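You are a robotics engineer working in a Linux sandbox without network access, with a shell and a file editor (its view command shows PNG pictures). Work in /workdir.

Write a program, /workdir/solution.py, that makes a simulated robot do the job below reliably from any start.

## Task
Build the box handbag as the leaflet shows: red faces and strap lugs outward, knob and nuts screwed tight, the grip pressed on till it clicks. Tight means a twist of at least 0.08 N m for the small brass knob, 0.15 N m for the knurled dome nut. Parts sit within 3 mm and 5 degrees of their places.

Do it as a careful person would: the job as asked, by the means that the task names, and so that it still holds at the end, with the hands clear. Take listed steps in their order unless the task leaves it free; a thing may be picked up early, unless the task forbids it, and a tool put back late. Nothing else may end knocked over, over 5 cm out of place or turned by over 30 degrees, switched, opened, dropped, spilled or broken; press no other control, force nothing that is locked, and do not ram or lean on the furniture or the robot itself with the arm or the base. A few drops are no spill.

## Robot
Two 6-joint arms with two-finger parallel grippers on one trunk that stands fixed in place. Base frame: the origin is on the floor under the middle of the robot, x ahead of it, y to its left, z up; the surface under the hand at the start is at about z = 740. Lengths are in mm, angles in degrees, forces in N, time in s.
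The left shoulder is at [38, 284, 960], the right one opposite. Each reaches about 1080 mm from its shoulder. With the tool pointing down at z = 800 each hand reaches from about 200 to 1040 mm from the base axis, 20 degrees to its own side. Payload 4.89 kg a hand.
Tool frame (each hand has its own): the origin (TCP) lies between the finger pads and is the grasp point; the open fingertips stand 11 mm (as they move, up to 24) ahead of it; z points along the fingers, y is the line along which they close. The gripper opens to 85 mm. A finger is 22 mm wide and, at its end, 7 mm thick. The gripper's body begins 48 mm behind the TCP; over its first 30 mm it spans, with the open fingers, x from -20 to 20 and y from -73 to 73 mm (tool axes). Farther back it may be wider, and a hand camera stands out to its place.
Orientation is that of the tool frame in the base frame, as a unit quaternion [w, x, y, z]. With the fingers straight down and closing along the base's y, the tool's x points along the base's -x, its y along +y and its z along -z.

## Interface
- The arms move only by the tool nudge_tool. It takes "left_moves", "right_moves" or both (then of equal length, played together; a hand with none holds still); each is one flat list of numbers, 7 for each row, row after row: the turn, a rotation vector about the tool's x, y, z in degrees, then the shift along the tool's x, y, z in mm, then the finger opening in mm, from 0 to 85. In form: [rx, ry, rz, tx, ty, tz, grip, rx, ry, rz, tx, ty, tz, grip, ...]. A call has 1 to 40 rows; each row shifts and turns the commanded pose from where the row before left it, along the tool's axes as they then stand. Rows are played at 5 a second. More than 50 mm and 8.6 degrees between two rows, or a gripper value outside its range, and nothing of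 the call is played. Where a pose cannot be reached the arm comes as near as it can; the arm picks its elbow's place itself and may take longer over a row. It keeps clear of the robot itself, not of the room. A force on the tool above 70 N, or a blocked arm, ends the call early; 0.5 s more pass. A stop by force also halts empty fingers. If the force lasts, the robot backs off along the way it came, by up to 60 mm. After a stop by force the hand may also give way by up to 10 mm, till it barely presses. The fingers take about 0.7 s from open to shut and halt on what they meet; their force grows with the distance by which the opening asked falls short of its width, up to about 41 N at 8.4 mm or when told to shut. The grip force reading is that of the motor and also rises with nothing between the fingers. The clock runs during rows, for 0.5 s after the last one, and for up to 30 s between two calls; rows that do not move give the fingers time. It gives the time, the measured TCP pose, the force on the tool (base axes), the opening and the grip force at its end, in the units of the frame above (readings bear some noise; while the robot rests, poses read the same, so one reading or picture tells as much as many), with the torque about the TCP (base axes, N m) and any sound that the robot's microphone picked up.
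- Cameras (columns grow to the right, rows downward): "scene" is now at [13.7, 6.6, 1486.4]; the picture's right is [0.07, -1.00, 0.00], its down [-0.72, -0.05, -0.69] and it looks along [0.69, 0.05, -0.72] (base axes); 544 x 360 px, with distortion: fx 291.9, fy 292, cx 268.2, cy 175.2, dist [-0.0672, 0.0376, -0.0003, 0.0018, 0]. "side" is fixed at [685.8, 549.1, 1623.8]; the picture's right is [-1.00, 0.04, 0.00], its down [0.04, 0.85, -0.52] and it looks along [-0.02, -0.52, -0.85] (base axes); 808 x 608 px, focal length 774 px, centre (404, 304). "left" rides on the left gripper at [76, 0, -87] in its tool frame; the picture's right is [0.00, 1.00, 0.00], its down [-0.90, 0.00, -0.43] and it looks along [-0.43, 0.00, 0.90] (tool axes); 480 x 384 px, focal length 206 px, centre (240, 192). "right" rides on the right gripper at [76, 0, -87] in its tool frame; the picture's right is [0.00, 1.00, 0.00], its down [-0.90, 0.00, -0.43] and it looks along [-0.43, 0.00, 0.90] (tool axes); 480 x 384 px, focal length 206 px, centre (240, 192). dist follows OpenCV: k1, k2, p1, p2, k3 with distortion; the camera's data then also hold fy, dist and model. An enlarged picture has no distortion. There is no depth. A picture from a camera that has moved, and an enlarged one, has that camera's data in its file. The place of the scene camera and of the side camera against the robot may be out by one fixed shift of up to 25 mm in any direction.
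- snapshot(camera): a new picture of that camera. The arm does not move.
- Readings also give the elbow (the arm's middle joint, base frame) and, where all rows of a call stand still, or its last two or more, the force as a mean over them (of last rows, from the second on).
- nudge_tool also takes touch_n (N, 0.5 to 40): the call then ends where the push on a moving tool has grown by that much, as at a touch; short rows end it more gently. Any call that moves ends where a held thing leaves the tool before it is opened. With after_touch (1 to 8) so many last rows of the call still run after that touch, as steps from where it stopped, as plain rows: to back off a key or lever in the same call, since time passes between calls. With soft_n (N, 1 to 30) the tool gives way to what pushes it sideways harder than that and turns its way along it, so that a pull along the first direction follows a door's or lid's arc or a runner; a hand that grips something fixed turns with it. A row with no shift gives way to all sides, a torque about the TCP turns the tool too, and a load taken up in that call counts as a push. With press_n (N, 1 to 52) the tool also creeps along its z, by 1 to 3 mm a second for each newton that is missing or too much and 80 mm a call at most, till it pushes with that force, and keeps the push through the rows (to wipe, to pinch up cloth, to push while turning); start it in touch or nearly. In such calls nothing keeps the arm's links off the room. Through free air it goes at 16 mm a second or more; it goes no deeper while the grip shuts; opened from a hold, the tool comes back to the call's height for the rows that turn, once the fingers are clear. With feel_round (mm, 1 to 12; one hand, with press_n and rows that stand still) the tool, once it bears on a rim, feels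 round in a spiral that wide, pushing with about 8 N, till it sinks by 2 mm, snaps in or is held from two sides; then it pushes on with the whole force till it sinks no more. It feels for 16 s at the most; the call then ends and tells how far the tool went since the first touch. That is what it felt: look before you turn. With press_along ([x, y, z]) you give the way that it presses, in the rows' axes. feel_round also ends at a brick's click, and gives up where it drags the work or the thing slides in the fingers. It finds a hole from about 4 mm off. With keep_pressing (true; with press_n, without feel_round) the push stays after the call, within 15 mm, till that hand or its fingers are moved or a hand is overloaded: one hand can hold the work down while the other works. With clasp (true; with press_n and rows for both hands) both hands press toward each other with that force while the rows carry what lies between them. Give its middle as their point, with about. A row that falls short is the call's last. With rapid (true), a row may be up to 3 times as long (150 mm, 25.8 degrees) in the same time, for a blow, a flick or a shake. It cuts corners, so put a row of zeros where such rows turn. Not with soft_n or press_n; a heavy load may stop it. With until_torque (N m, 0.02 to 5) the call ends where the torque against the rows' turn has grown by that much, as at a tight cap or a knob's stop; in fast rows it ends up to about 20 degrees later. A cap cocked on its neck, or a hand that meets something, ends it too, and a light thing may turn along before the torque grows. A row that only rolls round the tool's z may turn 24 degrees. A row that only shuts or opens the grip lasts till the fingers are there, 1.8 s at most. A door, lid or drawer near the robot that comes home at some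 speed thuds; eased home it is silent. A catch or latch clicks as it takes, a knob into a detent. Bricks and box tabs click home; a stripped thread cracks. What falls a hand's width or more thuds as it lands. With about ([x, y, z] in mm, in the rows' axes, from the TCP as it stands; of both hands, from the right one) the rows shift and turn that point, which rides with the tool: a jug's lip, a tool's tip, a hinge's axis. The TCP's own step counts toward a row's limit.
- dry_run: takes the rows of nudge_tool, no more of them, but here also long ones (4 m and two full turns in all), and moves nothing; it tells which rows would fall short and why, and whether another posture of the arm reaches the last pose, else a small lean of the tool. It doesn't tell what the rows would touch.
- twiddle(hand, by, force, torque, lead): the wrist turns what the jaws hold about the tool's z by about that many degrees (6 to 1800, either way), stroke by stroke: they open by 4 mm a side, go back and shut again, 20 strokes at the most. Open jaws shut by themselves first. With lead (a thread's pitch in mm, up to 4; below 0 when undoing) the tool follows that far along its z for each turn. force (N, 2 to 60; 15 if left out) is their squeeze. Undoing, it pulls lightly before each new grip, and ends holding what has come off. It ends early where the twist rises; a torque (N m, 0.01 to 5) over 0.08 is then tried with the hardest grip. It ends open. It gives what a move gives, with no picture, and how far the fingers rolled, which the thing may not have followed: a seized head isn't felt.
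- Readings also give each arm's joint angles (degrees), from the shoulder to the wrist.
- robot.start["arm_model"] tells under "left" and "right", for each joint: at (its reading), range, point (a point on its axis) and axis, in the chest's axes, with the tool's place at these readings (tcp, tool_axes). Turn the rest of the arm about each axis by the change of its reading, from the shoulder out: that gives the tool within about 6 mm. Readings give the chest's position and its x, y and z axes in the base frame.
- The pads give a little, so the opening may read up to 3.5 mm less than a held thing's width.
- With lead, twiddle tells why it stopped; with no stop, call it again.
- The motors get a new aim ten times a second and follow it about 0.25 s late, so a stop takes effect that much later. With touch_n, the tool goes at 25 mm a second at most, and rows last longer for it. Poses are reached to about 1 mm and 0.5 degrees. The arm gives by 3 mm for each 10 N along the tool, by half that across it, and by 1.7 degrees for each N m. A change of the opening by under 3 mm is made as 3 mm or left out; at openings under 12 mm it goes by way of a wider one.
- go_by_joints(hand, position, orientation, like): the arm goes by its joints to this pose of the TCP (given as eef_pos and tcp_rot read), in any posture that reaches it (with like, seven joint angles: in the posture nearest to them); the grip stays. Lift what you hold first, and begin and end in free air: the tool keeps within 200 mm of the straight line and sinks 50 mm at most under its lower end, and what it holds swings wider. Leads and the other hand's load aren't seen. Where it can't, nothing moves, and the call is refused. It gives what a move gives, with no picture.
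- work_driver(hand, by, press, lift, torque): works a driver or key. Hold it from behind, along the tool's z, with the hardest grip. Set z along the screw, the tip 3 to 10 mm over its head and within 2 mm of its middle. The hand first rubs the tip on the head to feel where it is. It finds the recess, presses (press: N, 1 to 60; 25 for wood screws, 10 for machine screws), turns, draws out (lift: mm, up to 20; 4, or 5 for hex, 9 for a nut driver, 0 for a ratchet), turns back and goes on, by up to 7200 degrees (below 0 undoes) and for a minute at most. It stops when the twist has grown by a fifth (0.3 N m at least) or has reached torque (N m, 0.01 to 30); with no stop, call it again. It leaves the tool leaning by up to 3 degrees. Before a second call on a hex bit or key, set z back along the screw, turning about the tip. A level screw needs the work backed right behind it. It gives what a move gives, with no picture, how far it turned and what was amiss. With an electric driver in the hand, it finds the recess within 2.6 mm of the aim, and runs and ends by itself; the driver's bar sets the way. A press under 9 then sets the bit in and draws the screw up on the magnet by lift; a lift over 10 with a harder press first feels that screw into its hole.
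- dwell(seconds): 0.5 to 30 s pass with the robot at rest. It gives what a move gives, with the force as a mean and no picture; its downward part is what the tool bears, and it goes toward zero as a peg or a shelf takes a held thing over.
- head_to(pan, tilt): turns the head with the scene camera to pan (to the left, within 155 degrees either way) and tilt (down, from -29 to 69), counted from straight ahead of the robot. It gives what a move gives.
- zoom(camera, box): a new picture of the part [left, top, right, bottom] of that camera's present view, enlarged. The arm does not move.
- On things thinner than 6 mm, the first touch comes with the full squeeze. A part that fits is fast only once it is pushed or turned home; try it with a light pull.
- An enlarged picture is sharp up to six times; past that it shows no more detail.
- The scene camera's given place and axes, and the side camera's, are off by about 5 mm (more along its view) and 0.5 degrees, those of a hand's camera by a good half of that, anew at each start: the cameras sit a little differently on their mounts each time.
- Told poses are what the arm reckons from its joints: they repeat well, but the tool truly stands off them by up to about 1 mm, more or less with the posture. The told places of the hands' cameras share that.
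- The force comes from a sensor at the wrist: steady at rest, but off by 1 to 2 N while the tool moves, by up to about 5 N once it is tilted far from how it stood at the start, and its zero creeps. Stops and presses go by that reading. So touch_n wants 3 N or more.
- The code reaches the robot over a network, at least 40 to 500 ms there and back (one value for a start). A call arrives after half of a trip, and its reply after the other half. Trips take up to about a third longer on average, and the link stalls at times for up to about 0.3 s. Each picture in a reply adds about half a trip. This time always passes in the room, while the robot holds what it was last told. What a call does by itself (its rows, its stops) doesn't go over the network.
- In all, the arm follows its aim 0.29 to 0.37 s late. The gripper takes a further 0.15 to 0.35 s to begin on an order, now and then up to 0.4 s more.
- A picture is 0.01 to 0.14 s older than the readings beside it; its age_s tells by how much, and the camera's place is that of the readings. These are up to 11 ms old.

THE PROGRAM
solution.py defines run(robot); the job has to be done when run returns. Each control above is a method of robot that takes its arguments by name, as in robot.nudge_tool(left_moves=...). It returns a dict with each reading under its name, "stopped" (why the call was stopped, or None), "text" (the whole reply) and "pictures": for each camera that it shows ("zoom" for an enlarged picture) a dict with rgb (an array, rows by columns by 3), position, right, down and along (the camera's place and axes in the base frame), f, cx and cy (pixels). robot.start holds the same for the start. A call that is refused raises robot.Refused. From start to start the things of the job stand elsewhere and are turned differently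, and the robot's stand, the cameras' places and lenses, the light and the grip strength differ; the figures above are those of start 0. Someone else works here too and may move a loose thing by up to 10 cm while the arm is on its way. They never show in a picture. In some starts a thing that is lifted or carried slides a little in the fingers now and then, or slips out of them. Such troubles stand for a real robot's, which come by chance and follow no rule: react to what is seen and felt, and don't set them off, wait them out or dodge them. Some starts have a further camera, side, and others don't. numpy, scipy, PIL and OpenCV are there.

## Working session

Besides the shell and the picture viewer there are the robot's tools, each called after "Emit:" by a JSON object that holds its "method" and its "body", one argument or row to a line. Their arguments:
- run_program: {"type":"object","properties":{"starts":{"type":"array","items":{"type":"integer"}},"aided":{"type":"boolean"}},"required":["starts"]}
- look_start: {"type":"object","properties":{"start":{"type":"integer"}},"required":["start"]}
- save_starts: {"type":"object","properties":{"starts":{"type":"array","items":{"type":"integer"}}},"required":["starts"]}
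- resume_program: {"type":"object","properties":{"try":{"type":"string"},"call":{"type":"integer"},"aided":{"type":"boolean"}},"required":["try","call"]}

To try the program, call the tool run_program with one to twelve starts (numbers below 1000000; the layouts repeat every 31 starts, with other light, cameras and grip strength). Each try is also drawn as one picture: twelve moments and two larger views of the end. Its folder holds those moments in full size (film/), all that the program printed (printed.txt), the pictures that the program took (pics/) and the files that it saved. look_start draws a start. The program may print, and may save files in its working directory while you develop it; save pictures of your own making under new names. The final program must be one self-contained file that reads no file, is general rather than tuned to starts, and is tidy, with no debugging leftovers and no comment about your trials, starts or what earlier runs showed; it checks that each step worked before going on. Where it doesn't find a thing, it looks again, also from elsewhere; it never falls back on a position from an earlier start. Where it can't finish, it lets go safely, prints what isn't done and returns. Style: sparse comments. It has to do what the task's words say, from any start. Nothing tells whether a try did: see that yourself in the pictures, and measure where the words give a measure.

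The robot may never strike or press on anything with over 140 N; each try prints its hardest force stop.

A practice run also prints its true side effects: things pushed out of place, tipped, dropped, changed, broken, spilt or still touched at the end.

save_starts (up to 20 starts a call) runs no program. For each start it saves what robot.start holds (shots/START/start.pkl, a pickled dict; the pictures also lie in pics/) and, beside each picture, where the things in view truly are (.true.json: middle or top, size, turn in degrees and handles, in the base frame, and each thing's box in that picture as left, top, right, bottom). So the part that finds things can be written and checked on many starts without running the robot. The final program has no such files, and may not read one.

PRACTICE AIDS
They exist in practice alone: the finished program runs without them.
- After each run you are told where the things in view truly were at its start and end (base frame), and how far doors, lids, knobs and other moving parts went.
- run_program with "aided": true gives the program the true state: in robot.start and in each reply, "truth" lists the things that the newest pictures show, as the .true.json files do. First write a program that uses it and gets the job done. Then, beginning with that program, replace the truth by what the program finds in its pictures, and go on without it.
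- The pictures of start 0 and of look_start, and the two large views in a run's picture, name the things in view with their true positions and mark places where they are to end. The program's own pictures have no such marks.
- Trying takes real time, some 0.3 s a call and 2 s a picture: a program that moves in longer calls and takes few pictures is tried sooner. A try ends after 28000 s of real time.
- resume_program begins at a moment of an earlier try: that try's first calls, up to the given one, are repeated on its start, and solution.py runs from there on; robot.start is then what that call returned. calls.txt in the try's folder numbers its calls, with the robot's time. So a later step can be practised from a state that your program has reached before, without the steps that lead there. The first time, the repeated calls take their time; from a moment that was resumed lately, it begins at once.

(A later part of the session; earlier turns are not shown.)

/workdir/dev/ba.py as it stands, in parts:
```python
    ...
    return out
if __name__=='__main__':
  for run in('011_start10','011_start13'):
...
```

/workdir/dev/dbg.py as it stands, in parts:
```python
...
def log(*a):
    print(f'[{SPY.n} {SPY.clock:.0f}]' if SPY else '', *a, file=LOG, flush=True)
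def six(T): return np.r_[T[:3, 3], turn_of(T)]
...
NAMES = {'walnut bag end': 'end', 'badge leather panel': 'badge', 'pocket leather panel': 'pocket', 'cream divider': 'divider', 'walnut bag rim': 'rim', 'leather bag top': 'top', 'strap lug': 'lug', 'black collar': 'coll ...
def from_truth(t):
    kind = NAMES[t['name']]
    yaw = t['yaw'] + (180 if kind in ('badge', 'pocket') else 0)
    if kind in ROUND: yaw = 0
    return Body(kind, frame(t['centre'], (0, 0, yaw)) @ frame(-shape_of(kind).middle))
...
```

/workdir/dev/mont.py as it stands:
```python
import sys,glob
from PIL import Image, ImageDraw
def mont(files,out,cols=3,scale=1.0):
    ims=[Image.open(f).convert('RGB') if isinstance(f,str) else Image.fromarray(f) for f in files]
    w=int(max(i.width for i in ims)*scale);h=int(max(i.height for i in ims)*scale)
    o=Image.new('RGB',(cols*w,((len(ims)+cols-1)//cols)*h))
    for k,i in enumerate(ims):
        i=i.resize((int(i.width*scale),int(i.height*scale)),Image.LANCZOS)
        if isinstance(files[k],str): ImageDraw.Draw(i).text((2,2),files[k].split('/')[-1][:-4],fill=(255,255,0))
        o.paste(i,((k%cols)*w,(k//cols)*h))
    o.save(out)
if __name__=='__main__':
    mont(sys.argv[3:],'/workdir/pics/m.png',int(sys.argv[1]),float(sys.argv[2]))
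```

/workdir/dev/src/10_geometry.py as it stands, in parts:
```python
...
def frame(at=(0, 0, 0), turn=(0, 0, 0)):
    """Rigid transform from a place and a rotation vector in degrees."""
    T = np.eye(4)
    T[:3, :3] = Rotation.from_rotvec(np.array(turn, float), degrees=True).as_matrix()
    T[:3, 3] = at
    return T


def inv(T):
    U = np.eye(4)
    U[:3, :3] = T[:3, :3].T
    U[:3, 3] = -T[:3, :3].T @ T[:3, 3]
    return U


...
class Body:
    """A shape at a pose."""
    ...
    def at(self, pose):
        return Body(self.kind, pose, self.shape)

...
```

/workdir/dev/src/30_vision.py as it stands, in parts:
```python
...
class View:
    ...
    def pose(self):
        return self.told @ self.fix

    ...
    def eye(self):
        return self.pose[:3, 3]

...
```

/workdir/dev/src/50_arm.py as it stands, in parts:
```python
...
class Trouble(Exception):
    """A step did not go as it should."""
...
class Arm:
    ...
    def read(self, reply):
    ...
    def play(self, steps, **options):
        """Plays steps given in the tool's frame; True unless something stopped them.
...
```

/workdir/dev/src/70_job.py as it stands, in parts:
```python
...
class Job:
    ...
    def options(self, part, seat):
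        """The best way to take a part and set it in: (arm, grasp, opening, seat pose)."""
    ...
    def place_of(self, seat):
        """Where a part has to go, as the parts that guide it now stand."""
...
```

```bash
cd /workdir; cat dev/src/70_job.py dev/dbg.py dev/m1.py
```

```text
# ---------------------------------------------------------------- the job

class Seat:
    """A part's place in the bag's frame.

    `entry` is the height over it at which the part may first touch; `guide` is the kind of part that it fits to."""

    def __init__(self, kind, at, yaw, entry, guide='tips'):
        self.kind, self.entry, self.guide = kind, entry, guide
        turns = range(0, 360, 15) if kind in ROUND else (0, 180) if kind in ('divider', 'rim', 'top', 'handle', 'grip') else (0,)
        self.poses = [frame(at, (0, 0, yaw + turn)) for turn in turns]
        self.pose, self.body = self.poses[0], None


def leaflet_steps():
    def pair(kind, z):
        return [Seat(kind, (ROD_X, 0, z), 0, ROD_TOP - z), Seat(kind, (-ROD_X, 0, z), 180, ROD_TOP - z)]

    return [*pair('end', 16), Seat('divider', (0, 0, 21), 0, 77, 'end'),
            Seat('badge', (0, 21, 21), 0, 77, 'end'), Seat('pocket', (0, -21, 21), 180, 77, 'end'),
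            Seat('rim', (0, 0, 98), 0, ROD_TOP - 98), Seat('top', (0, 0, 101), 0, 5, 'rim'),
            Seat('knob', (0, 0, 112), 0, 7, 'top'), *pair('lug', 106), *pair('collar', 110),
            Seat('handle', (0, 0, 120), 0, ROD_TOP - 120), *pair('nut', 124), Seat('grip', (0, 0, 169), 0, 11, 'handle')]


def refit(trial, view, axes):
    return fit([trial], [view], reaches=(2.5, 1.5, 1, 0.6, 0.4, 0.3), spread=(3, 1, 3, 0.5, 5, 1), axes=axes)


def next_offset(misses):
    """The likeliest sideways offset of an opening, given the offsets at which it was missed and by how much at least."""
    grid = np.array(list(itertools.product(np.arange(-3, 3.1, 0.15), repeat=2)))
    chance = 1 / (1 + (grid ** 2).sum(axis=1) / 0.9 ** 2) ** 2
    for offset, window in misses:
        chance *= 1 - 0.93 * np.exp(-(np.linalg.norm(grid - offset, axis=1) / (1.15 * window)) ** 4)
    return grid[chance.argmax()]


class Job:
    def __init__(self, robot):
        self.robot = robot
        self.arms = [Arm(robot, 'left'), Arm(robot, 'right')]
        self.head = Head(robot)
        self.table = Body('table', frame((0, 0, TABLE_Z)))
        self.board = self.base = self.leaflet = None
        self.seats, self.loose = leaflet_steps(), []

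    @property
    def bag(self):
        return [self.base] + [seat.body for seat in self.seats if seat.body]

    def things(self, *but):
        return [b for b in [self.table, self.board, self.leaflet, *self.bag, *self.loose] if b and b not in but]

    def travel(self, arm, goal, held=None):
        for other in self.arms:
            if other is not arm:
                self.park(other)
        self.carry(arm, goal, held)

    def carry(self, arm, goal, held=None):
        hands = [other.hand() for other in self.arms if other is not arm]
        load = held and held.at(arm.hold)
        arm.go(*route(arm, goal, self.things(held) + hands, max(arm.opening, arm.asked), load))
        if held:
            held.pose = arm.pose @ arm.hold

    def park(self, arm):
        goal = pointing((380, arm.side * 470, 1100))
        if gap(arm.pose, goal)[0] > 20:
            self.carry(arm, goal)

    def calibrate(self, arm):
        """Looks at a rod from many sides, to learn how the hand's camera sits on its mount and where the bag stands."""
        views, rod = [], apply(self.base.pose, (arm.side * ROD_X, 0, 0))
        for yaw, lean in ((-90, (0, 0, 0)), (0, (0, -25, 0)), (0, (0, 12, 0)), (60, (25 * arm.side, 0, 0)),
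                          (90, (0, 0, 0)), (150, (0, 0, 0))):
            pose = pointing(rod + 60 * Z, arm.side * yaw, lean) @ frame((-35, 0, -135))
            if room(arm, pose, 85, self.things()) > 12:
                self.travel(arm, pose)
                views += [arm.look(rod + box((-40, 40), (-40, 40), (0, ROD_TOP)), 5),
                          arm.look(apply(self.base.pose, box((-130, 130), (-60, 60), (0,))), 5)]
        views += self.overview(arm)
        marks = [Body(kind, self.base.pose) for kind in ('board', 'base', 'tips')]
        options = dict(spread=(20, 20, 0, 0, 0, 3), cameras={arm.name: (4, 4, 4, 0.4, 0.4, 0.4)})
        fit(marks[:2], views, self.loose, search=12, reaches=(2.5, 1.5, 1), **options)
        marks[2].pose = marks[0].pose
        fit(marks, views, self.loose, search=3, reaches=(1, 0.6, 0.4, 0.3), **options)
        arm.fix = views[0].fix
        return marks[0].pose, views

    def overview(self, arm):
        """Pictures of the arm's side of the table."""
        views = []
        for x, y, yaw in ((-130, 190, 0), (-10, 280, -75), (-100, 330, 60)):
            pose = pointing(self.base.pose[:3, 3] + (x, arm.side * y, 300), arm.side * yaw)
            if room(arm, pose, 85, self.things()) > 12:
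                self.travel(arm, pose)
                views += arm.sweep()
        return views

    def options(self, part, seat):
        """The best way to take a part and set it in: (arm, grasp, opening, seat pose)."""
        things, ways = self.things(part), []
        for arm, grasp in itertools.product(self.arms, setting_grasps(part.kind)):
            joints = arm.solve(part.pose @ grasp.pose)
            if joints is not None:
                ways.append((grasp.cost - arm.side * part.middle[1] / 50 + abs(joints[5]) / 100, arm, grasp))
        best, least = None, np.inf
        for cost, arm, grasp in sorted(ways, key=lambda way: way[0]):
            if cost >= least:
                break
            space, opening = room_to_grasp(arm, part.pose @ grasp.pose, grasp.width, things)
            cost += 2 * max(0, 6 - space)
            if space > 1 and cost < least and (pose := self.seat_for(arm, grasp, seat, things)) is not None:
                best, least = (arm, grasp, opening, pose), cost
        return best

    def seat_for(self, arm, grasp, seat, things):
        """The way round in which the arm can best bring a part to its seat with this grasp."""
        best, bag = (np.inf, None), self.bag
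        for pose in seat.poses:
            tool = self.base.pose @ pose @ grasp.pose
            if seat.kind == 'nut' and abs(tool[:3, 1] @ self.base.pose[:3, 0]) > 0.14:
                continue
            joints = [arm.solve(T) for T in (tool, raised(tool, seat.entry + 25))]
            if any(j is None for j in joints):
                continue
            if min(room(arm, raised(tool, h), grasp.width + 8, [b for b in things if b not in bag]) for h in (0, 40)) > 5:
                best = min(best, (abs(joints[0][5]), pose), key=lambda option: option[0])
        return best[1]

    def resting(self, part):
        """The part laid flat on what bears it, if it nearly lies so."""
        axes = np.vstack([part.pose[:3, :3].T, -part.pose[:3, :3].T])
        up = axes[axes[:, 2].argmax()]
        flat = part.at(tipped(part.pose, up, Z, part.middle))
        heights = TABLE_Z + np.array([0, BOARD_THICKNESS, BOARD_THICKNESS + 8]) - flat.corners[:, 2].min()
        height = heights[np.abs(heights).argmin()]
        return flat.at(raised(flat.pose, height)) if angle(up, Z) < 6 and abs(height) < 3.5 else None

    def measure(self, part, views):
        """Fits a part to close pictures; one that lies flat is held to that."""
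        things = self.things(part)
        agree = fit([part], views, things, search=8)
        if flat := self.resting(part):
            roll = 3 * (part.kind in PANELS)
            axes = frame(flat.middle * (1, 1, 0) + (0, 0, flat.corners[:, 2].min()), turn_of(flat.pose) * bool(roll))
            score = fit([flat], views, things, reaches=(2, 1.2, 0.7, 0.4), spread=(3, 3, 0, roll, 0, 3), axes=axes)
            if score > agree - 0.1:
                agree, part.pose = score, flat.pose
        return agree

    def inspect(self, arm, part, grasp, opening):
        """Measures a part from two places, the last of them right over the grasp."""
        views, arm.asked = [], float(opening)
        tool = part.pose @ grasp.pose
        aside = [tool @ frame((x, y, -110)) for x, y in ((-80, 50), (-80, -50), (0, 80), (0, -80), (-80, 0))]
        aside = [T for T in aside if room(arm, T, opening, self.things()) > 12][:1]
        for pose in aside + [backed(tool, 65)]:
            self.travel(arm, pose)
            views.append(arm.look(part.corners, 12))
        return self.measure(part, views)

    def pick(self, arm, part, grasp, opening):
        tool = part.pose @ grasp.pose
        arm.go(backed(tool, 30))
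        if not arm.move(tool, step=5, touch_n=5) and gap(arm.pose, tool)[0] > 2:
            raise Trouble(f'the fingers met something at the {part.kind}')
        arm.fingers(grasp.width - 10)
        if abs(arm.opening - grasp.width + 1) > 3:
            raise Trouble(f'the fingers missed the {part.kind}')
        arm.hold = inv(arm.pose) @ part.pose
        arm.hold[1, 3] = inv(grasp.pose)[1, 3]
        arm.hold = tipped(arm.hold, arm.hold[:3, :3] @ grasp.pose[:3, 1], Y, (0, 0, 10))
        self.measure_hold(arm, part, fresh=True)
        arm.go(raised(arm.pose, 30), step=12)
        part.pose = arm.pose @ arm.hold

    def measure_hold(self, arm, part, fresh=False):
        """Measures how the part sits in the fingers; it may have slid since it was taken."""
        expected = arm.pose @ arm.hold
        view = arm.look(np.vstack([apply(T, part.shape.corners) for T in (expected, raised(expected, -8))]), 5)
        part.pose = arm.pose @ arm.hold
        spread = (2, 1, 0, 0.5 * (part.kind in ('end', 'rim')), 0, 1 * (part.kind not in ROUND))
        agree = fit([part], [view], reaches=(1.5, 1, 0.6, 0.4, 0.3), spread=spread, axes=arm.pose)
        if fresh:
            arm.agree = agree
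        elif agree < arm.agree - 0.08 or gap(part.pose, arm.pose @ arm.hold)[0] > 0.7:
            for slide, pitch in itertools.product((0, 3, 6, 9, 13), (0, -5, 5)):
                trial = part.at(raised(arm.pose @ frame(turn=(0, pitch, 0)) @ arm.hold, -slide))
                score = refit(trial, view, arm.pose)
                if score > agree + 0.03:
                    agree, part.pose = score, trial.pose
        arm.hold = inv(arm.pose) @ part.pose
        return agree

    def place_of(self, seat):
        """Where a part has to go, as the parts that guide it now stand."""
        guides = [s for s in self.seats if s.kind == seat.guide]
        places = [s.body.pose @ inv(s.pose) @ seat.pose for s in guides] or [self.base.pose @ seat.pose]
        if len(places) == 1:
            return places[0]
        ends = [apply(s.body.pose @ inv(s.pose), (s.pose[0, 3] * 80 / ROD_X, *seat.pose[1:3, 3])) for s in guides]
        along = ends[0] - ends[1]
        return frame(np.mean(ends, axis=0), (0, 0, np.degrees(np.arctan2(along[1], along[0])))) @ frame(turn=turn_of(seat.pose))

    def sight(self, arm, part, seat):
        """Where the seat appears to this arm, in its present posture."""
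        pose, eye = self.place_of(seat), (arm.pose @ arm.mount)[:3, 3]
        reach = 0 if part.shape.size[0] < 60 else ROD_X if seat.guide == 'tips' else part.shape.size[0] / 2
        spot = min(apply(pose, [(x, 0, seat.entry) for x in (-reach, reach)]), key=lambda p: np.linalg.norm(p - eye))
        view = arm.look(spot + box((-15, 15), (-15, 15), (-25, 0)), 12)
        view.hands.append(part)
        guides = [b for b in self.bag if b.kind == seat.guide] or [Body('tips', self.base.pose), self.base]
        seen = [b.at(b.pose) for b in guides]
        fit(seen, [view], [b for b in self.bag if b not in guides], search=3, reaches=(1.2, 0.7, 0.4, 0.3), spread=(2, 2, 0, 0, 0, 0))
        return seen[0].pose @ inv(guides[0].pose) @ pose

    def aim_at(self, arm, part, seat):
        """Brings the part beside its seat and looks at both; returns where the seat appears to this arm."""
        aside = (-45, 0, 0) if part.shape.size[0] < 60 and seat.kind != 'grip' else (0, 45, 0)
        over = raised(self.place_of(seat), seat.entry + 22) @ inv(arm.hold)
        peek = next((T for T in (over @ frame(aside), over @ frame((0, -45, 0)))
                     if room(arm, T, arm.opening, self.things(part), load=[part.at(T @ arm.hold)]) > 11), over)
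        self.carry(arm, peek, part)
        self.measure_hold(arm, part)
        return self.sight(arm, part, seat)

    def lower(self, arm, tool, seat):
        """Lowers the tool till something bears its load; returns how high it then stands over its goal."""
        for floor, step, force in ((seat.entry + 3, 5, 6), (seat.entry - 15, 2, 7), (8, 5, 15), (-3, 2, 8)):
            goal = raised(tool, max(floor, -3))
            if goal[2, 3] < arm.pose[2, 3] - 1 and not arm.move(goal, step=step, rest=0, touch_n=force):
                break
        return arm.pose[2, 3] - tool[2, 3]

    def set_in(self, arm, part, seat):
        """Lowers the part into its seat, lifting it and trying a little aside where it catches."""
        pose = self.aim_at(arm, part, seat)
        arm.go(raised(pose, seat.entry + 16) @ inv(arm.hold), step=15)
        self.measure_hold(arm, part)
        tool, misses, offset = pose @ inv(arm.hold), [], np.zeros(2)
        home = {'top': 3.4, 'lug': 3.4, 'knob': 99, 'nut': 99, 'grip': 99}.get(seat.kind, 1.7)
        for _ in range(12):
            left = self.lower(arm, frame((*offset, 0)) @ tool, seat)
            if left < home:
                break
            at_tip = seat.guide == 'tips' and left > seat.entry - 4
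            misses.append(((arm.pose @ inv(tool))[:2, :3] @ tool[:3, 3] + (arm.pose @ inv(tool))[:2, 3] - tool[:2, 3], 1.3 if at_tip else 0.5))
            offset = next_offset(misses)
            arm.move(raised(arm.pose, 2), frame((*offset, left + 4)) @ tool, step=3)
        part.pose = arm.pose @ arm.hold
        return left < home

    def install(self, seat):
        parts = [p for p in self.loose if p.kind == seat.kind]
        part = min(parts, key=lambda p: np.linalg.norm(p.middle - self.place_of(seat)[:3, 3]))
        arm, grasp, opening, seat.pose = self.options(part, seat)
        self.inspect(arm, part, grasp, opening)
        self.pick(arm, part, grasp, opening)
        if not self.set_in(arm, part, seat):
            raise Trouble(f'the {seat.kind} did not go in')
        if seat.kind in ('knob', 'nut', 'grip'):
            self.fasten(arm, part, seat)
        arm.fingers(grasp.width + 8)
        self.loose.remove(part)
        seat.body = part.at(self.place_of(seat))
        arm.go(raised(arm.pose, 60), step=15)
        self.verify(arm, seat)

    def verify(self, arm, seat):
        """Looks at the bag from above: the base has play in its jig, and each part on its rods."""
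        top = max(body.corners[:, 2].max() for body in self.bag)
        centre = self.base.pose[:3, 3] * (1, 1, 0) + (0, 0, top + 60)
        poses = [pointing(centre, yaw) @ frame((x, 0, 0)) for x in (-40, 0, 30) for yaw in (0, 180)]
        self.travel(arm, next(T for T in poses if room(arm, T, arm.opening, self.things()) > 12))
        views = [arm.look(apply(self.base.pose, box((x - 30, x + 30), (-30, 30), (80, ROD_TOP))), 5) for x in (-ROD_X, ROD_X)]
        marks = [Body(kind, self.base.pose) for kind in ('tips', 'base')]
        if fit(marks, views, self.bag[1:], search=3, reaches=(1.2, 0.7, 0.4, 0.3), spread=(2, 2, 0, 0, 0, 1)) > 0.6:
            motion = marks[0].pose @ inv(self.base.pose)
            for body in self.bag:
                body.pose = rigid(motion @ body.pose)
        views.append(arm.look(seat.body.corners, 8))
        for body in [s.body for s in self.seats if s is seat or s.body and s.kind == 'end' and not self.seats[5].body]:
            fit([body], views, self.things(), reaches=(1.2, 0.7, 0.4, 0.3), spread=(1, 1, 0, 0, 0, 2))
import pickle, base64, zlib, time, traceback
np.set_printoptions(suppress=True, precision=2, linewidth=170)
LOG = open('log.txt', 'w')
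class Spy:
    def __init__(self, robot):
        self.z, self.r, self.start, self.n, self.clock, self.truth = 0, robot, robot.start, 0, 0, None
    def __getattr__(self, name):
        def call(**k):
            out = getattr(self.r, name)(**k)
            self.n += 1
            self.z += name == 'zoom'
            self.clock = out.get('clock', self.clock)
            if 'truth' in out: self.truth = out['truth']
            if name != 'zoom':
                h = k.get('hand') or ('left' if 'left_moves' in k else 'right')
                mv = k.get(h + '_moves', [])
                opts = {a: b for a, b in k.items() if not a.endswith('_moves')}
                extra = [l for l in out['text'].split('\n') if not l.startswith(('left_', 'right_', 'clock', 'chest', 'head pan', 'left joints', 'right joints'))]
                log(' ', name[:5], h[0], len(mv) // 7, opts or '', out[h + '_eef_pos'], 'F', out[h + '_wrist_force'], 'T', out[h + '_wrist_torque'], 'w', out[h + '_width'], ' '.join(extra)[:400] if out['stopped'] or name != 'nudge_tool' or len(extra) > 1 else '')
            return out
        return call
SPY = None
def log(*a):
    print(f'[{SPY.n} {SPY.clock:.0f}]' if SPY else '', *a, file=LOG, flush=True)
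def six(T): return np.r_[T[:3, 3], turn_of(T)]
FITS = []
_view = View.__init__
def _init(self, *a, **k):
    _view(self, *a, **k); self.n = SPY.z
View.__init__ = _init
def packb(b): return (b.kind, b.pose.copy(), 2 * np.abs(b.shape.solids[4].points[:, 1]).min() if b.kind == 'gripper' else 0)
def packv(v): return dict(n=v.n, told=v.told, f=v.f, centre=v.centre, camera=v.camera, fix=v.fix.copy(), hands=[packb(h) for h in v.hands])
_fit = fit
QUIET = [False]
def fit(bodies, views, others=(), **k):
    who = traceback.extract_stack(limit=2)[0].name
    if who in ('search_kind', 'refine', 'polish', 'refit'): return _fit(bodies, views, others, **k)
    rec = dict(who=who, n=SPY.n, before=[packb(b) for b in bodies], views=[packv(v) for v in views], others=[packb(b) for b in others if b not in bodies], k=k)
    t = time.time()
    r = _fit(bodies, views, others, **k)
    rec.update(after=[packb(b) for b in bodies], agree=r, fixes=[v.fix.copy() for v in views])
    FITS.append(rec)
    ax = k.get('axes'); B, A = rec['before'][0][1], bodies[0].pose
    ax = frame(apply(B, bodies[0].shape.middle)) if ax is None else ax
    log(f'FIT{len(FITS) - 1}', who, bodies[0].kind, round(r, 2), 'moved', six(inv(ax) @ A @ inv(B) @ ax), 'mid', bodies[0].middle, f'{time.time() - t:.1f}s')
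    return r
NAMES = {'walnut bag end': 'end', 'badge leather panel': 'badge', 'pocket leather panel': 'pocket', 'cream divider': 'divider', 'walnut bag rim': 'rim', 'leather bag top': 'top', 'strap lug': 'lug', 'black collar': 'collar', 'brass bag handle': 'handle', 'small brass knob': 'knob', 'black leather grip': 'grip', 'knurled dome nut': 'nut'}
def from_truth(t):
    kind = NAMES[t['name']]
    yaw = t['yaw'] + (180 if kind in ('badge', 'pocket') else 0)
    if kind in ROUND: yaw = 0
    return Body(kind, frame(t['centre'], (0, 0, yaw)) @ frame(-shape_of(kind).middle))
def save(job):
    pickle.dump(FITS, open('fits.pkl', 'wb'))
def state(job):
    return dict(board=job.board.pose, base=job.base.pose, leaflet=job.leaflet.pose, loose=[(b.kind, b.pose) for b in job.loose], built=[(s.pose, s.body and s.body.pose) for s in job.seats],
                fix=[a.fix for a in job.arms], head=job.head.fix, asked=[a.asked for a in job.arms])

def traced(name):
    f = getattr(Job, name)
    def g(self, *a, **k):
        r = f(self, *a, **k)
        if name == 'measure_hold':
            log(name, round(r, 2), 'hold', six(a[0].hold @ a[0].grasp0))
            FITS.append(dict(FITS[-1], who='hold', after=[packb(a[1])], agree=r))
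        else: log(name, r)
        return r
    setattr(Job, name, g)
for name in ('measure_hold', 'lower'): traced(name)
_pick = Job.pick
def pick(self, arm, part, grasp, opening):
    arm.grasp0 = grasp.pose
    return _pick(self, arm, part, grasp, opening)
Job.pick = pick

def restore(robot, run, call):
    S = pickle.load(open(f'/workdir/runs/{run}/states.pkl', 'rb'))[call]
    robot.start = pickle.load(open(f'/workdir/runs/{run}/start.pkl', 'rb'))
    robot.n = call
    job = Job(robot)
    job.board, job.base, job.leaflet = [Body(k, S[k]) for k in ('board', 'base', 'leaflet')]
    job.loose = [Body(*b) for b in S['loose']]
    for s, (pose, at) in zip(job.seats, S['built']):
        s.pose, s.body = pose, None if at is None else Body(s.kind, at)
    job.head.fix = S['head']
    r = robot.dwell(seconds=0.5)
    for a, fix, asked in zip(job.arms, S['fix'], S['asked']):
        a.fix, a.asked = fix, asked
        a.read(r); a.aim = a.pose
    return job
def fasten(self, arm, part, seat):
    log('hold', six(arm.hold)); raise Trouble('stop here')
Job.fasten = fasten
def run(robot):
    global SPY
    SPY = robot = Spy(robot)
    job = Job(robot)
    T = robot.start['truth']
    d = [t['centre'] for t in T if t['name'] == 'cream divider'][0]
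    B = frame((d[0] - 25, d[1] - 250, 749), (0, 0, 90))
    job.board, job.base = Body('board', B), Body('base', B)
    job.leaflet = Body('leaflet', frame((d[0] - 25 + 205, d[1] - 280, 740)))
    job.loose = [from_truth(t) for t in T if t['name'] in NAMES]
    states = {}
    try:
        poses = [job.calibrate(a)[0] for a in job.arms]
        job.board.pose = job.base.pose = rigid(sum(poses) / 2)
        log('fix', [six(a.fix) for a in job.arms])
        for seat in job.seats:
            states[SPY.n] = state(job); log('STATE')
            log('STEP', seat.kind)
            job.install(seat)
            log('TRUTH', [(t['centre'], t['yaw'], t['tilt'], t['foot_top_z']) for t in SPY.truth if NAMES.get(t['name']) == seat.kind])
    except Exception as e:
        print(SPY.n, repr(e)); log(traceback.format_exc())
    pickle.dump(robot.start, open('start.pkl', 'wb'))
    save(job); pickle.dump(states, open('states.pkl', 'wb'))
```

```bash
cd /workdir; cat dev/off.py dev/show.py dev/brief.sh dev/build.py dev/x.py; tail -30 runs/015_start10/log.txt | cut -c1-260
```

```text
import sys,glob,pickle,json,os
sys.path.insert(0,'/workdir/dev')
from mont import mont
for f in sorted(glob.glob('/workdir/dev/src/*.py')):
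    exec(compile(open(f).read(),f,'exec'))
def draw(view,bodies,scale=1.0,others=()):
    im=cv2.resize(view.rgb,None,fx=scale,fy=scale,interpolation=cv2.INTER_CUBIC)
    for b in bodies:
        i=view.edges(b,list(bodies)+list(others))
        if len(i)==0: continue
        p=(view.project(apply(b.pose,b.shape.edge[i]))[0]+.5)*scale-.5
        for u in p: cv2.circle(im,(int(round(u[0])),int(round(u[1]))),1 if scale>=1.5 else 0,(0,255,0),-1)
    return im
def tool(p):
    T=frame(p['tcp'][0]);T[:3,:3]=p['tcp'][1];return T
def unpack(d,fix=np.eye(4)):
    P=d['told'];v=View(dict(rgb=d['rgb'],position=P[:3,3],right=P[:3,0],down=P[:3,1],along=P[:3,2],f=d['f'],cx=d['centre'][0]+.5,cy=d['centre'][1]+.5),d['camera'],d.get('fix',fix),[gripper(*h) for h in d['hands']])
    return v
np.set_printoptions(suppress=True,precision=2,linewidth=170)
def six(T): return np.r_[T[:3, 3], turn_of(T)]
def unb(b): return gripper(b[1],b[2]) if b[0]=='gripper' else Body(b[0],b[1].copy())
def loadv(run,d):
    P=d['told'];fs=sorted(glob.glob(f'{run}/pics/*_zoom.png'),key=lambda f:int(f.split('/')[-1].split('_')[0]))[d['n']-1:]
    rgb=cv2.imread(fs[0])[...,::-1].copy()
    v=View(dict(rgb=rgb,position=P[:3,3],right=P[:3,0],down=P[:3,1],along=P[:3,2],f=d['f'],cx=d['centre'][0]+.5,cy=d['centre'][1]+.5),d['camera'],d['fix'],[unb(h) for h in d['hands']])
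    v.n=d['n'];return v
def rundir(r): return r if '/' in r else glob.glob(f'/workdir/runs/{r}*')[0]
def fits(r): return pickle.load(open(rundir(r)+'/fits.pkl','rb'))
def replay(r,i):
    f=fits(r)[i]
    return [unb(b) for b in f['before']],[loadv(rundir(r),v) for v in f['views']],[unb(b) for b in f['others']],f
exec(open('/workdir/dev/off.py').read())
r=sys.argv[1];ims=[]
for i in sys.argv[2:]:
    B,V,O,f=replay(r,int(i))
    B=[unb(b) for b in f['after']]
    for v,x in list(zip(V,f['fixes']))[:4]:
        v.fix=x;im=draw(v,B,1.0,O);cv2.putText(im,f'{i} {f["who"]} {f["agree"]:.2f}',(4,14),0,.5,(255,255,0));ims.append(im)
mont(ims,'/workdir/pics/m.png',3,1.0)
#!/bin/bash
# brief.sh RUN : short log
sed -n '/STEP/,$p' /workdir/runs/$1*/log.txt | grep -E "${2:-FIT|STEP|lower|TRUTH|measure|Trouble|Error}" | grep -v "FIT.*measure_hold" | cut -c1-${3:-130}
import sys,glob
src=''.join(open(f).read() for f in sorted(glob.glob('/workdir/dev/src/*.py')))
extra=''.join(open('/workdir/dev/'+f).read() for f in sys.argv[1:])
open('/workdir/solution.py','w').write(src.rstrip()+'\n'+('\n\n'+extra if extra else ''))
def run(robot):
    robot=Spy(robot);robot.start=pickle.load(open('/workdir/shots/10/start.pkl','rb'));a=Arm(robot,'left');a.asked=48;a.play([(0,)*6])
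    cmd=np.zeros(3);P0=a.pose.copy();R=P0[:3,:3]
    def step(*ds,rest=1):
        nonlocal cmd
        rows=[(0,0,0,*(R.T@np.array(d,float))) for d in ds]+[(0,)*6]*rest
        a.play(rows);cmd=cmd+np.sum(ds,axis=0)
        return a.pose[:3,3]-P0[:3,3]-cmd
    step((0,0,30))
    for name,seq in (('y',[[(0,.4,0)]]*6+[[(0,-.4,0)]]*8),('x',[[(.4,0,0)]]*6+[[(-.4,0,0)]]*8),('z',[[(0,0,-4)]]*4+[[(0,0,4)]]*4),
        ('zig y',[[(0,.4,3),(0,0,-1.5),(0,0,-1.5)]]*5+[[(0,-.4,3),(0,0,-1.5),(0,0,-1.5)]]*6),
        ('loop y',[[(2,2.4,3),(0,0,0),(-2,-2,-1),(0,0,-2)]]*5+[[(2,1.6,3),(0,0,0),(-2,-2,-1),(0,0,-2)]]*6),
        ('big',[[(0,20,0)],[(0,-20,0)],[(20,0,0)],[(-20,0,0)]]*2),('still',[[(0,0,0)]]*4)):
        E=np.array([step(*s) for s in seq]);print(name);print(E.T.round(1))
[155 216]   nudge l 15  [645.3, 169.8, 947.1] F [-0.4, 0.2, 0.6] T [-0.02, -0.07, 0.01] w 20.0 
[157 218]   nudge l 5  [595.4, 250.3, 902.1] F [0.1, 0.6, -0.5] T [-0.08, 0.0, 0.0] w 20.0 
[158 218] FIT40 measure badge 0.85 moved [ 2.32  1.31  2.86 -0.21  1.69 -0.06] mid [597.32 251.31 789.86] 0.2s
[158 218] FIT41 measure badge 0.78 moved [-0.91  1.62  0.    1.7  -0.    0.  ] mid [596.82 250.4  786.99] 0.1s
[159 219]   nudge l 3  [599.2, 250.7, 866.5] F [-0.1, 0.0, 0.3] T [0.0, -0.01, 0.0] w 20.0 
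[160 222]   nudge l 9 {'touch_n': 5} [598.4, 250.8, 836.7] F [-0.5, 0.3, 0.2] T [-0.04, -0.08, 0.01] w 20.0 
[161 224]   nudge l 3  [598.3, 250.8, 836.7] F [-0.8, 0.2, 0.3] T [-0.04, -0.07, -0.01] w 4.1 
[162 224] FIT42 measure_hold badge 0.85 moved [-1.81 -0.44 -0.    0.   -0.    0.15] mid [597.87 249.28 787.04] 0.0s
[162 224] measure_hold 0.85 hold [-2.21 -0.34  0.41 -0.    0.    0.15]
[163 225]   nudge l 5  [599.8, 251.6, 866.7] F [0.0, -0.2, -1.2] T [0.03, -0.01, -0.01] w 4.1 
[164 227]   nudge l 14  [600.0, 249.2, 995.4] F [-0.2, 0.4, -0.6] T [-0.06, -0.02, 0.0] w 0.0 stopped in row 5 (left hand): the held thing left the tool; the commanded pose is now the measured one
[164 227] Traceback (most recent call last):
  File "solution.py", line 1211, in run
    job.install(seat)
    ~~~~~~~~~~~^^^^^^
  File "solution.py", line 1073, in install
    if not self.set_in(arm, part, seat):
           ~~~~~~~~~~~^^^^^^^^^^^^^^^^^
  File "solution.py", line 1051, in set_in
    pose = self.aim_at(arm, part, seat)
  File "solution.py", line 1037, in aim_at
    self.carry(arm, peek, part)
    ~~~~~~~~~~^^^^^^^^^^^^^^^^^
  File "solution.py", line 875, in carry
    arm.go(*route(arm, goal, self.things(held) + hands, max(arm.opening, arm.asked), load))
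    ~~~~~~^^^^^^^^^^^^^^^^^^^^^^^^^^^^^^^^^^^^^^^^^^^^^^^^^^^^^^^^^^^^^^^^^^^^^^^^^^^^^^^^^
  File "solution.py", line 671, in go
    raise Trouble(f'the {self.name} hand was stopped on its way')
<run_path>.Trouble: the left hand was stopped on its way
```

```bash
cd /workdir; ls runs/015_start10 runs/015_start10/film; nproc; free -g; cat > dev/opt.py <<'EOF'
exec(open('/workdir/dev/off.py').read())
import time
src=open('/workdir/dev/dbg.py').read()
exec(src[src.index('NAMES ='):src.index('def save')])
class R: pass
def mkjob(s):
    r=R(); r.start=pickle.load(open(f'/workdir/shots/{s}/start.pkl','rb'))
    T={}
    for f in glob.glob(f'/workdir/shots/{s}/pics/*.true.json'):
        d=json.load(open(f)); d=d if isinstance(d,list) else d['things']
        for t in d: T[(t['name'],tuple(t['centre']))]=t
    T=list(T.values())
    job=Job(r)
    d = [t['centre'] for t in T if t['name'] == 'cream divider'][0]
    B = frame((d[0] - 25, d[1] - 250, 749), (0, 0, 90))
    job.board, job.base = Body('board', B), Body('base', B)
    job.leaflet = Body('leaflet', frame((d[0] - 25 + 205, d[1] - 280, 740)))
    job.loose = [from_truth(t) for t in T if t['name'] in NAMES]
    return job,T
def one(s):
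    job,T=mkjob(s); out=[]
    for seat in job.seats:
        parts=[p for p in job.loose if p.kind==seat.kind]
        if not parts: out.append(seat.kind+':MISSING'); seat.body=Body(seat.kind,job.place_of(seat)); continue
        part=min(parts,key=lambda p:np.linalg.norm(p.middle-job.place_of(seat)[:3,3]))
        o=job.options(part,seat)
        if o is None: out.append(f'{seat.kind}:{(part.middle-job.base.pose[:3,3]).round()}')
        else: seat.pose=o[3]
        job.loose.remove(part); seat.body=part.at(job.place_of(seat))
    return s,job.base.pose[:2,3],out
if __name__=='__main__':
    from multiprocessing import Pool
    for r in Pool(4).map(one,range(20)): print(*r)
EOF
time python3 dev/opt.py
```

```text
runs/015_start10:
calls.txt
film
film.png
fits.pkl
log.txt
pics
printed.txt
solution.py
start.pkl
states.pkl

runs/015_start10/film:
00_0s.png
01_18s.png
02_36s.png
03_57s.png
04_68s.png
05_92s.png
06_104s.png
07_128s.png
08_147s.png
09_174s.png
10_194s.png
11_227s.png
2
               total        used        free      shared  buff/cache   available
Mem:               3           0           3           0           0           3
Swap:              0           0           0
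0 [770.   0.] ['top:[ -45. -228.    9.]']
1 [620. -50.] []
2 [620.   0.] ['rim:[ 89. -98.   9.]', 'collar:[ -56. -146.    5.]']
3 [720.  50.] ['knob:[-69.  83.   8.]', 'nut:[69.  0.  9.]']
4 [670. -50.] ['knob:[-82. -68.   8.]', 'collar:[-35. 128.   5.]']
5 [770.   0.] ['collar:[133.  50.  -4.]', 'nut:[ -62. -142.    9.]', 'grip:[-75. -20.   8.]']
6 [ 620. -100.] ['collar:[65. 98.  5.]', 'nut:[ 10. 137.   9.]']
7 [ 670. -100.] ['knob:[-65.  75.   8.]']
8 [720.  50.] ['knob:[-60.  79.   8.]']
9 [670. -50.] ['knob:[-74.  53.   8.]', 'collar:[ 72. -18.   5.]', 'nut:[ -27. -140.    9.]']
10 [620.   0.] ['knob:[-73.  68.   8.]', 'collar:[66. 89.  5.]']
11 [670.   0.] ['knob:[-56. -15.   8.]', 'collar:[-31. 143.   5.]', 'nut:[   2. -153.    9.]']
12 [570. -50.] ['knob:[-57.  -8.   8.]', 'nut:[   9. -150.    9.]']
13 [770.  50.] ['knob:[-67. -87.   8.]', 'collar:[-216.  126.    1.]']
14 [ 620. -100.] ['knob:[-64. -41.   8.]']
15 [570.   0.] ['rim:[ 131. -128.    2.]', 'nut:[74. 81.  9.]', 'nut:[ 58. -72.   9.]', 'grip:[-77.  67.   8.]']
16 [770.   0.] []
17 [620.  50.] ['knob:[-63.  59.   8.]']
18 [670.   0.] ['knob:[-56. -66.   8.]', 'collar:MISSING']
19 [620.   0.] ['knob:[-68.  16.   8.]', 'nut:[106.  54.   9.]']
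real	1m34.296s
user	2m55.362s
sys	0m0.333s
```

View /workdir/runs/015_start10/film/11_227s.png

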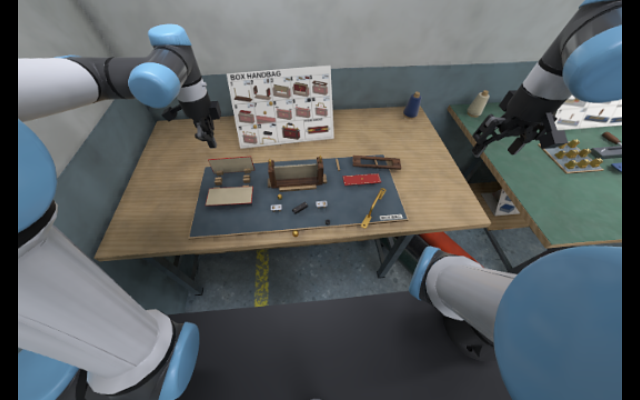

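```bash
cd /workdir; python3 - <<'EOF'
s=open('dev/m1.py').read()
s=s.replace("""    log('hold', six(arm.hold)); raise Trouble('stop here')
""","""    log('hold', six(arm.hold), 'part', six(inv(self.base.pose) @ part.pose))
    if seat.kind == 'grip':
        arm.play([np.eye(4)] * 10, press_n=30)
        log('part', six(inv(self.base.pose) @ arm.pose @ arm.hold))
        return
    for by in (90, 360, 1800, 1800):
        r = self.robot.twiddle(hand=arm.name, by=by, force=15, torque=0.12 if seat.kind == 'knob' else 0.22, lead=1.0)
        arm.read(r); arm.aim = arm.pose
        log('twiddled', arm.joints, r['stopped'], [(t['centre'], t['yaw'], t['tilt']) for t in r.get('truth', []) if NAMES.get(t['name']) == seat.kind])
        if r['stopped']: break
""")
open('dev/m1.py','w').write(s)
EOF
python3 dev/build.py dbg.py m1.py
```

```text
(no output)
```

Emit:
{"method": "run_program", "body": {
  "starts": [1],
  "aided": true
}}

```text
start 1: the program ran to its end; ended at 375 s after 203 calls; force stops 0; side effects: bb front is still touched; picture: runs/016_start1/film.png
truly, at the start (base frame, mm): walnut bag end middle [664.0, 307.0, 790.0], turned -92.0 degrees; walnut bag end middle [441.0, 271.0, 790.0], turned 160.0 degrees; badge leather panel middle [595.0, 200.0, 787.0], turned -90.0 degrees; cream divider middle [645.0, 200.0, 783.0], turned -90.0 degrees; pocket leather panel middle [697.0, 200.0, 787.0], turned 90.0 degrees; walnut bag rim middle [718.0, -365.0, 757.0], turned 68.0 degrees; leather bag top middle [600.0, -300.0, 758.0], turned -90.0 degrees; strap lug middle [500.0, 31.0, 759.0], turned 90.0 degrees; black collar middle [426.0, 57.0, 754.0], turned -146.0 degrees; strap lug middle [500.0, -131.0, 759.0], turned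 -90.0 degrees; black collar middle [446.0, 106.0, 754.0], turned 134.0 degrees; brass bag handle middle [467.0, -341.0, 779.0], turned -21.0 degrees; small brass knob middle [497.0, -64.0, 757.0], turned -155.0 degrees; black leather grip middle [482.0, -14.0, 757.0], turned -177.0 degrees; knurled dome nut middle [418.0, -77.0, 758.0], turned -130.0 degrees; knurled dome nut middle [444.0, -218.0, 758.0], turned 158.0 degrees
truly, at the end (base frame, mm): walnut bag end middle [621.0, 39.0, 806.0], turned 88.0 degrees; walnut bag end middle [620.0, -138.0, 806.0], turned -89.0 degrees; badge leather panel middle [598.0, -33.0, 851.0], turned -90.0 degrees; cream divider middle [620.0, -49.0, 804.0], turned -90.0 degrees; pocket leather panel middle [697.0, 200.0, 787.0], turned 90.0 degrees; walnut bag rim middle [719.0, -365.0, 757.0], turned 68.0 degrees; leather bag top middle [600.0, -300.0, 758.0], turned -90.0 degrees; strap lug middle [500.0, 31.0, 759.0], turned 90.0 degrees; black collar middle [426.0, 57.0, 754.0], turned -146.0 degrees; strap lug middle [500.0, -131.0, 759.0], turned -90.0 degrees; black collar middle [446.0, 106.0, 754.0], turned 134.0 degrees; brass bag handle middle [467.0, -341.0, 779.0], turned -20.0 degrees; small brass knob middle [497.0, -64.0, 757.0], turned -155.0 degrees; black leather grip middle [482.0, -14.0, 757.0], turned -177.0 degrees; knurled dome nut middle [418.0, -77.0, 758.0], turned -130.0 degrees; knurled dome nut middle [444.0, -218.0, 758.0], turned 158.0 degrees
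203 Trouble('the badge did not go in')
```

```bash
cd /workdir; dev/brief.sh 016 "STEP|lower|TRUTH|twidd|Trouble|Error|hold \[|part" 420 | tail -70
```

```text
[65 95] STEP end
[74 119] measure_hold 0.78 hold [-0.61 -0.61  0.21 -0.67 -0.11  0.  ]
[77 129] measure_hold 0.8 hold [-0.63 -0.57  0.2  -0.39 -0.11 -0.04]
[80 132] measure_hold 0.79 hold [-0.68 -0.56  0.2  -0.36 -0.11 -0.01]
[82 136] lower 116.70894427712096
[84 140] lower 116.50894427712092
[86 144] lower 116.50894427712092
[88 149] lower 105.50894427712092
[90 153] lower 105.70894427712096
[92 156] lower 105.4089442771209
[96 167] lower -0.0910557228791049
[103 180] TRUTH [([621.0, 39.0, 806.0], 90.0, 0, [765.0, 847.0]), ([441.0, 271.0, 790.0], 160.0, 0, [749.0, 831.0])]
[103 180] STEP end
[111 196] measure_hold 0.71 hold [-0.81 -0.51  0.01 -0.64 -0.06  0.02]
[114 206] measure_hold 0.82 hold [-1.   -0.43  0.01 -0.49 -0.06 -0.15]
[117 210] measure_hold 0.76 hold [-1.02 -0.42  0.01 -0.48 -0.06 -0.16]
[119 214] lower 116.70183223491063
[121 218] lower 116.0018322349107
[123 221] lower 116.6018322349106
[126 228] lower 104.5018322349107
[129 233] lower 104.6018322349106
[133 243] lower -0.6981677650893516
[139 255] TRUTH [([621.0, 39.0, 806.0], 90.0, 0, [765.0, 847.0]), ([620.0, -137.0, 806.0], -91.0, 0, [765.0, 847.0])]
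[139 255] STEP divider
[147 270] measure_hold 0.9 hold [ 0.88 -0.38 -0.13 -0.    0.41  0.02]
[150 276] measure_hold 0.87 hold [ 0.86 -0.41 -0.13  0.    0.41 -0.02]
[153 280] measure_hold 0.92 hold [ 0.88 -0.42 -0.13  0.    0.41 -0.02]
[157 290] lower 0.19429920127129208
[163 298] TRUTH [([621.0, -50.0, 804.0], -90.0, 0, [770.0, 838.0])]
[163 298] STEP badge
[171 314] measure_hold 0.77 hold [-0.41 -0.1   0.22  0.    0.09 -0.06]
[174 320] measure_hold 0.87 hold [-1.   -0.22  2.36  0.01 -3.86 -0.13]
[177 324] measure_hold 0.88 hold [-2.12 -0.43  2.36  0.02 -3.86  0.11]
[179 328] lower 71.67727856607189
[181 332] lower 70.67727856607189
[183 336] lower 68.17727856607189
[185 340] lower 67.37727856607194
[187 344] lower 66.17727856607189
[189 348] lower 65.27727856607191
[191 352] lower 65.27727856607191
[194 358] lower 33.877278566071936
[196 362] lower 33.277278566071914
[198 366] lower 33.777278566071914
[200 369] lower 33.67727856607189
[202 372] lower 33.277278566071914
    raise Trouble(f'the {seat.kind} did not go in')
<run_path>.Trouble: the badge did not go in
```

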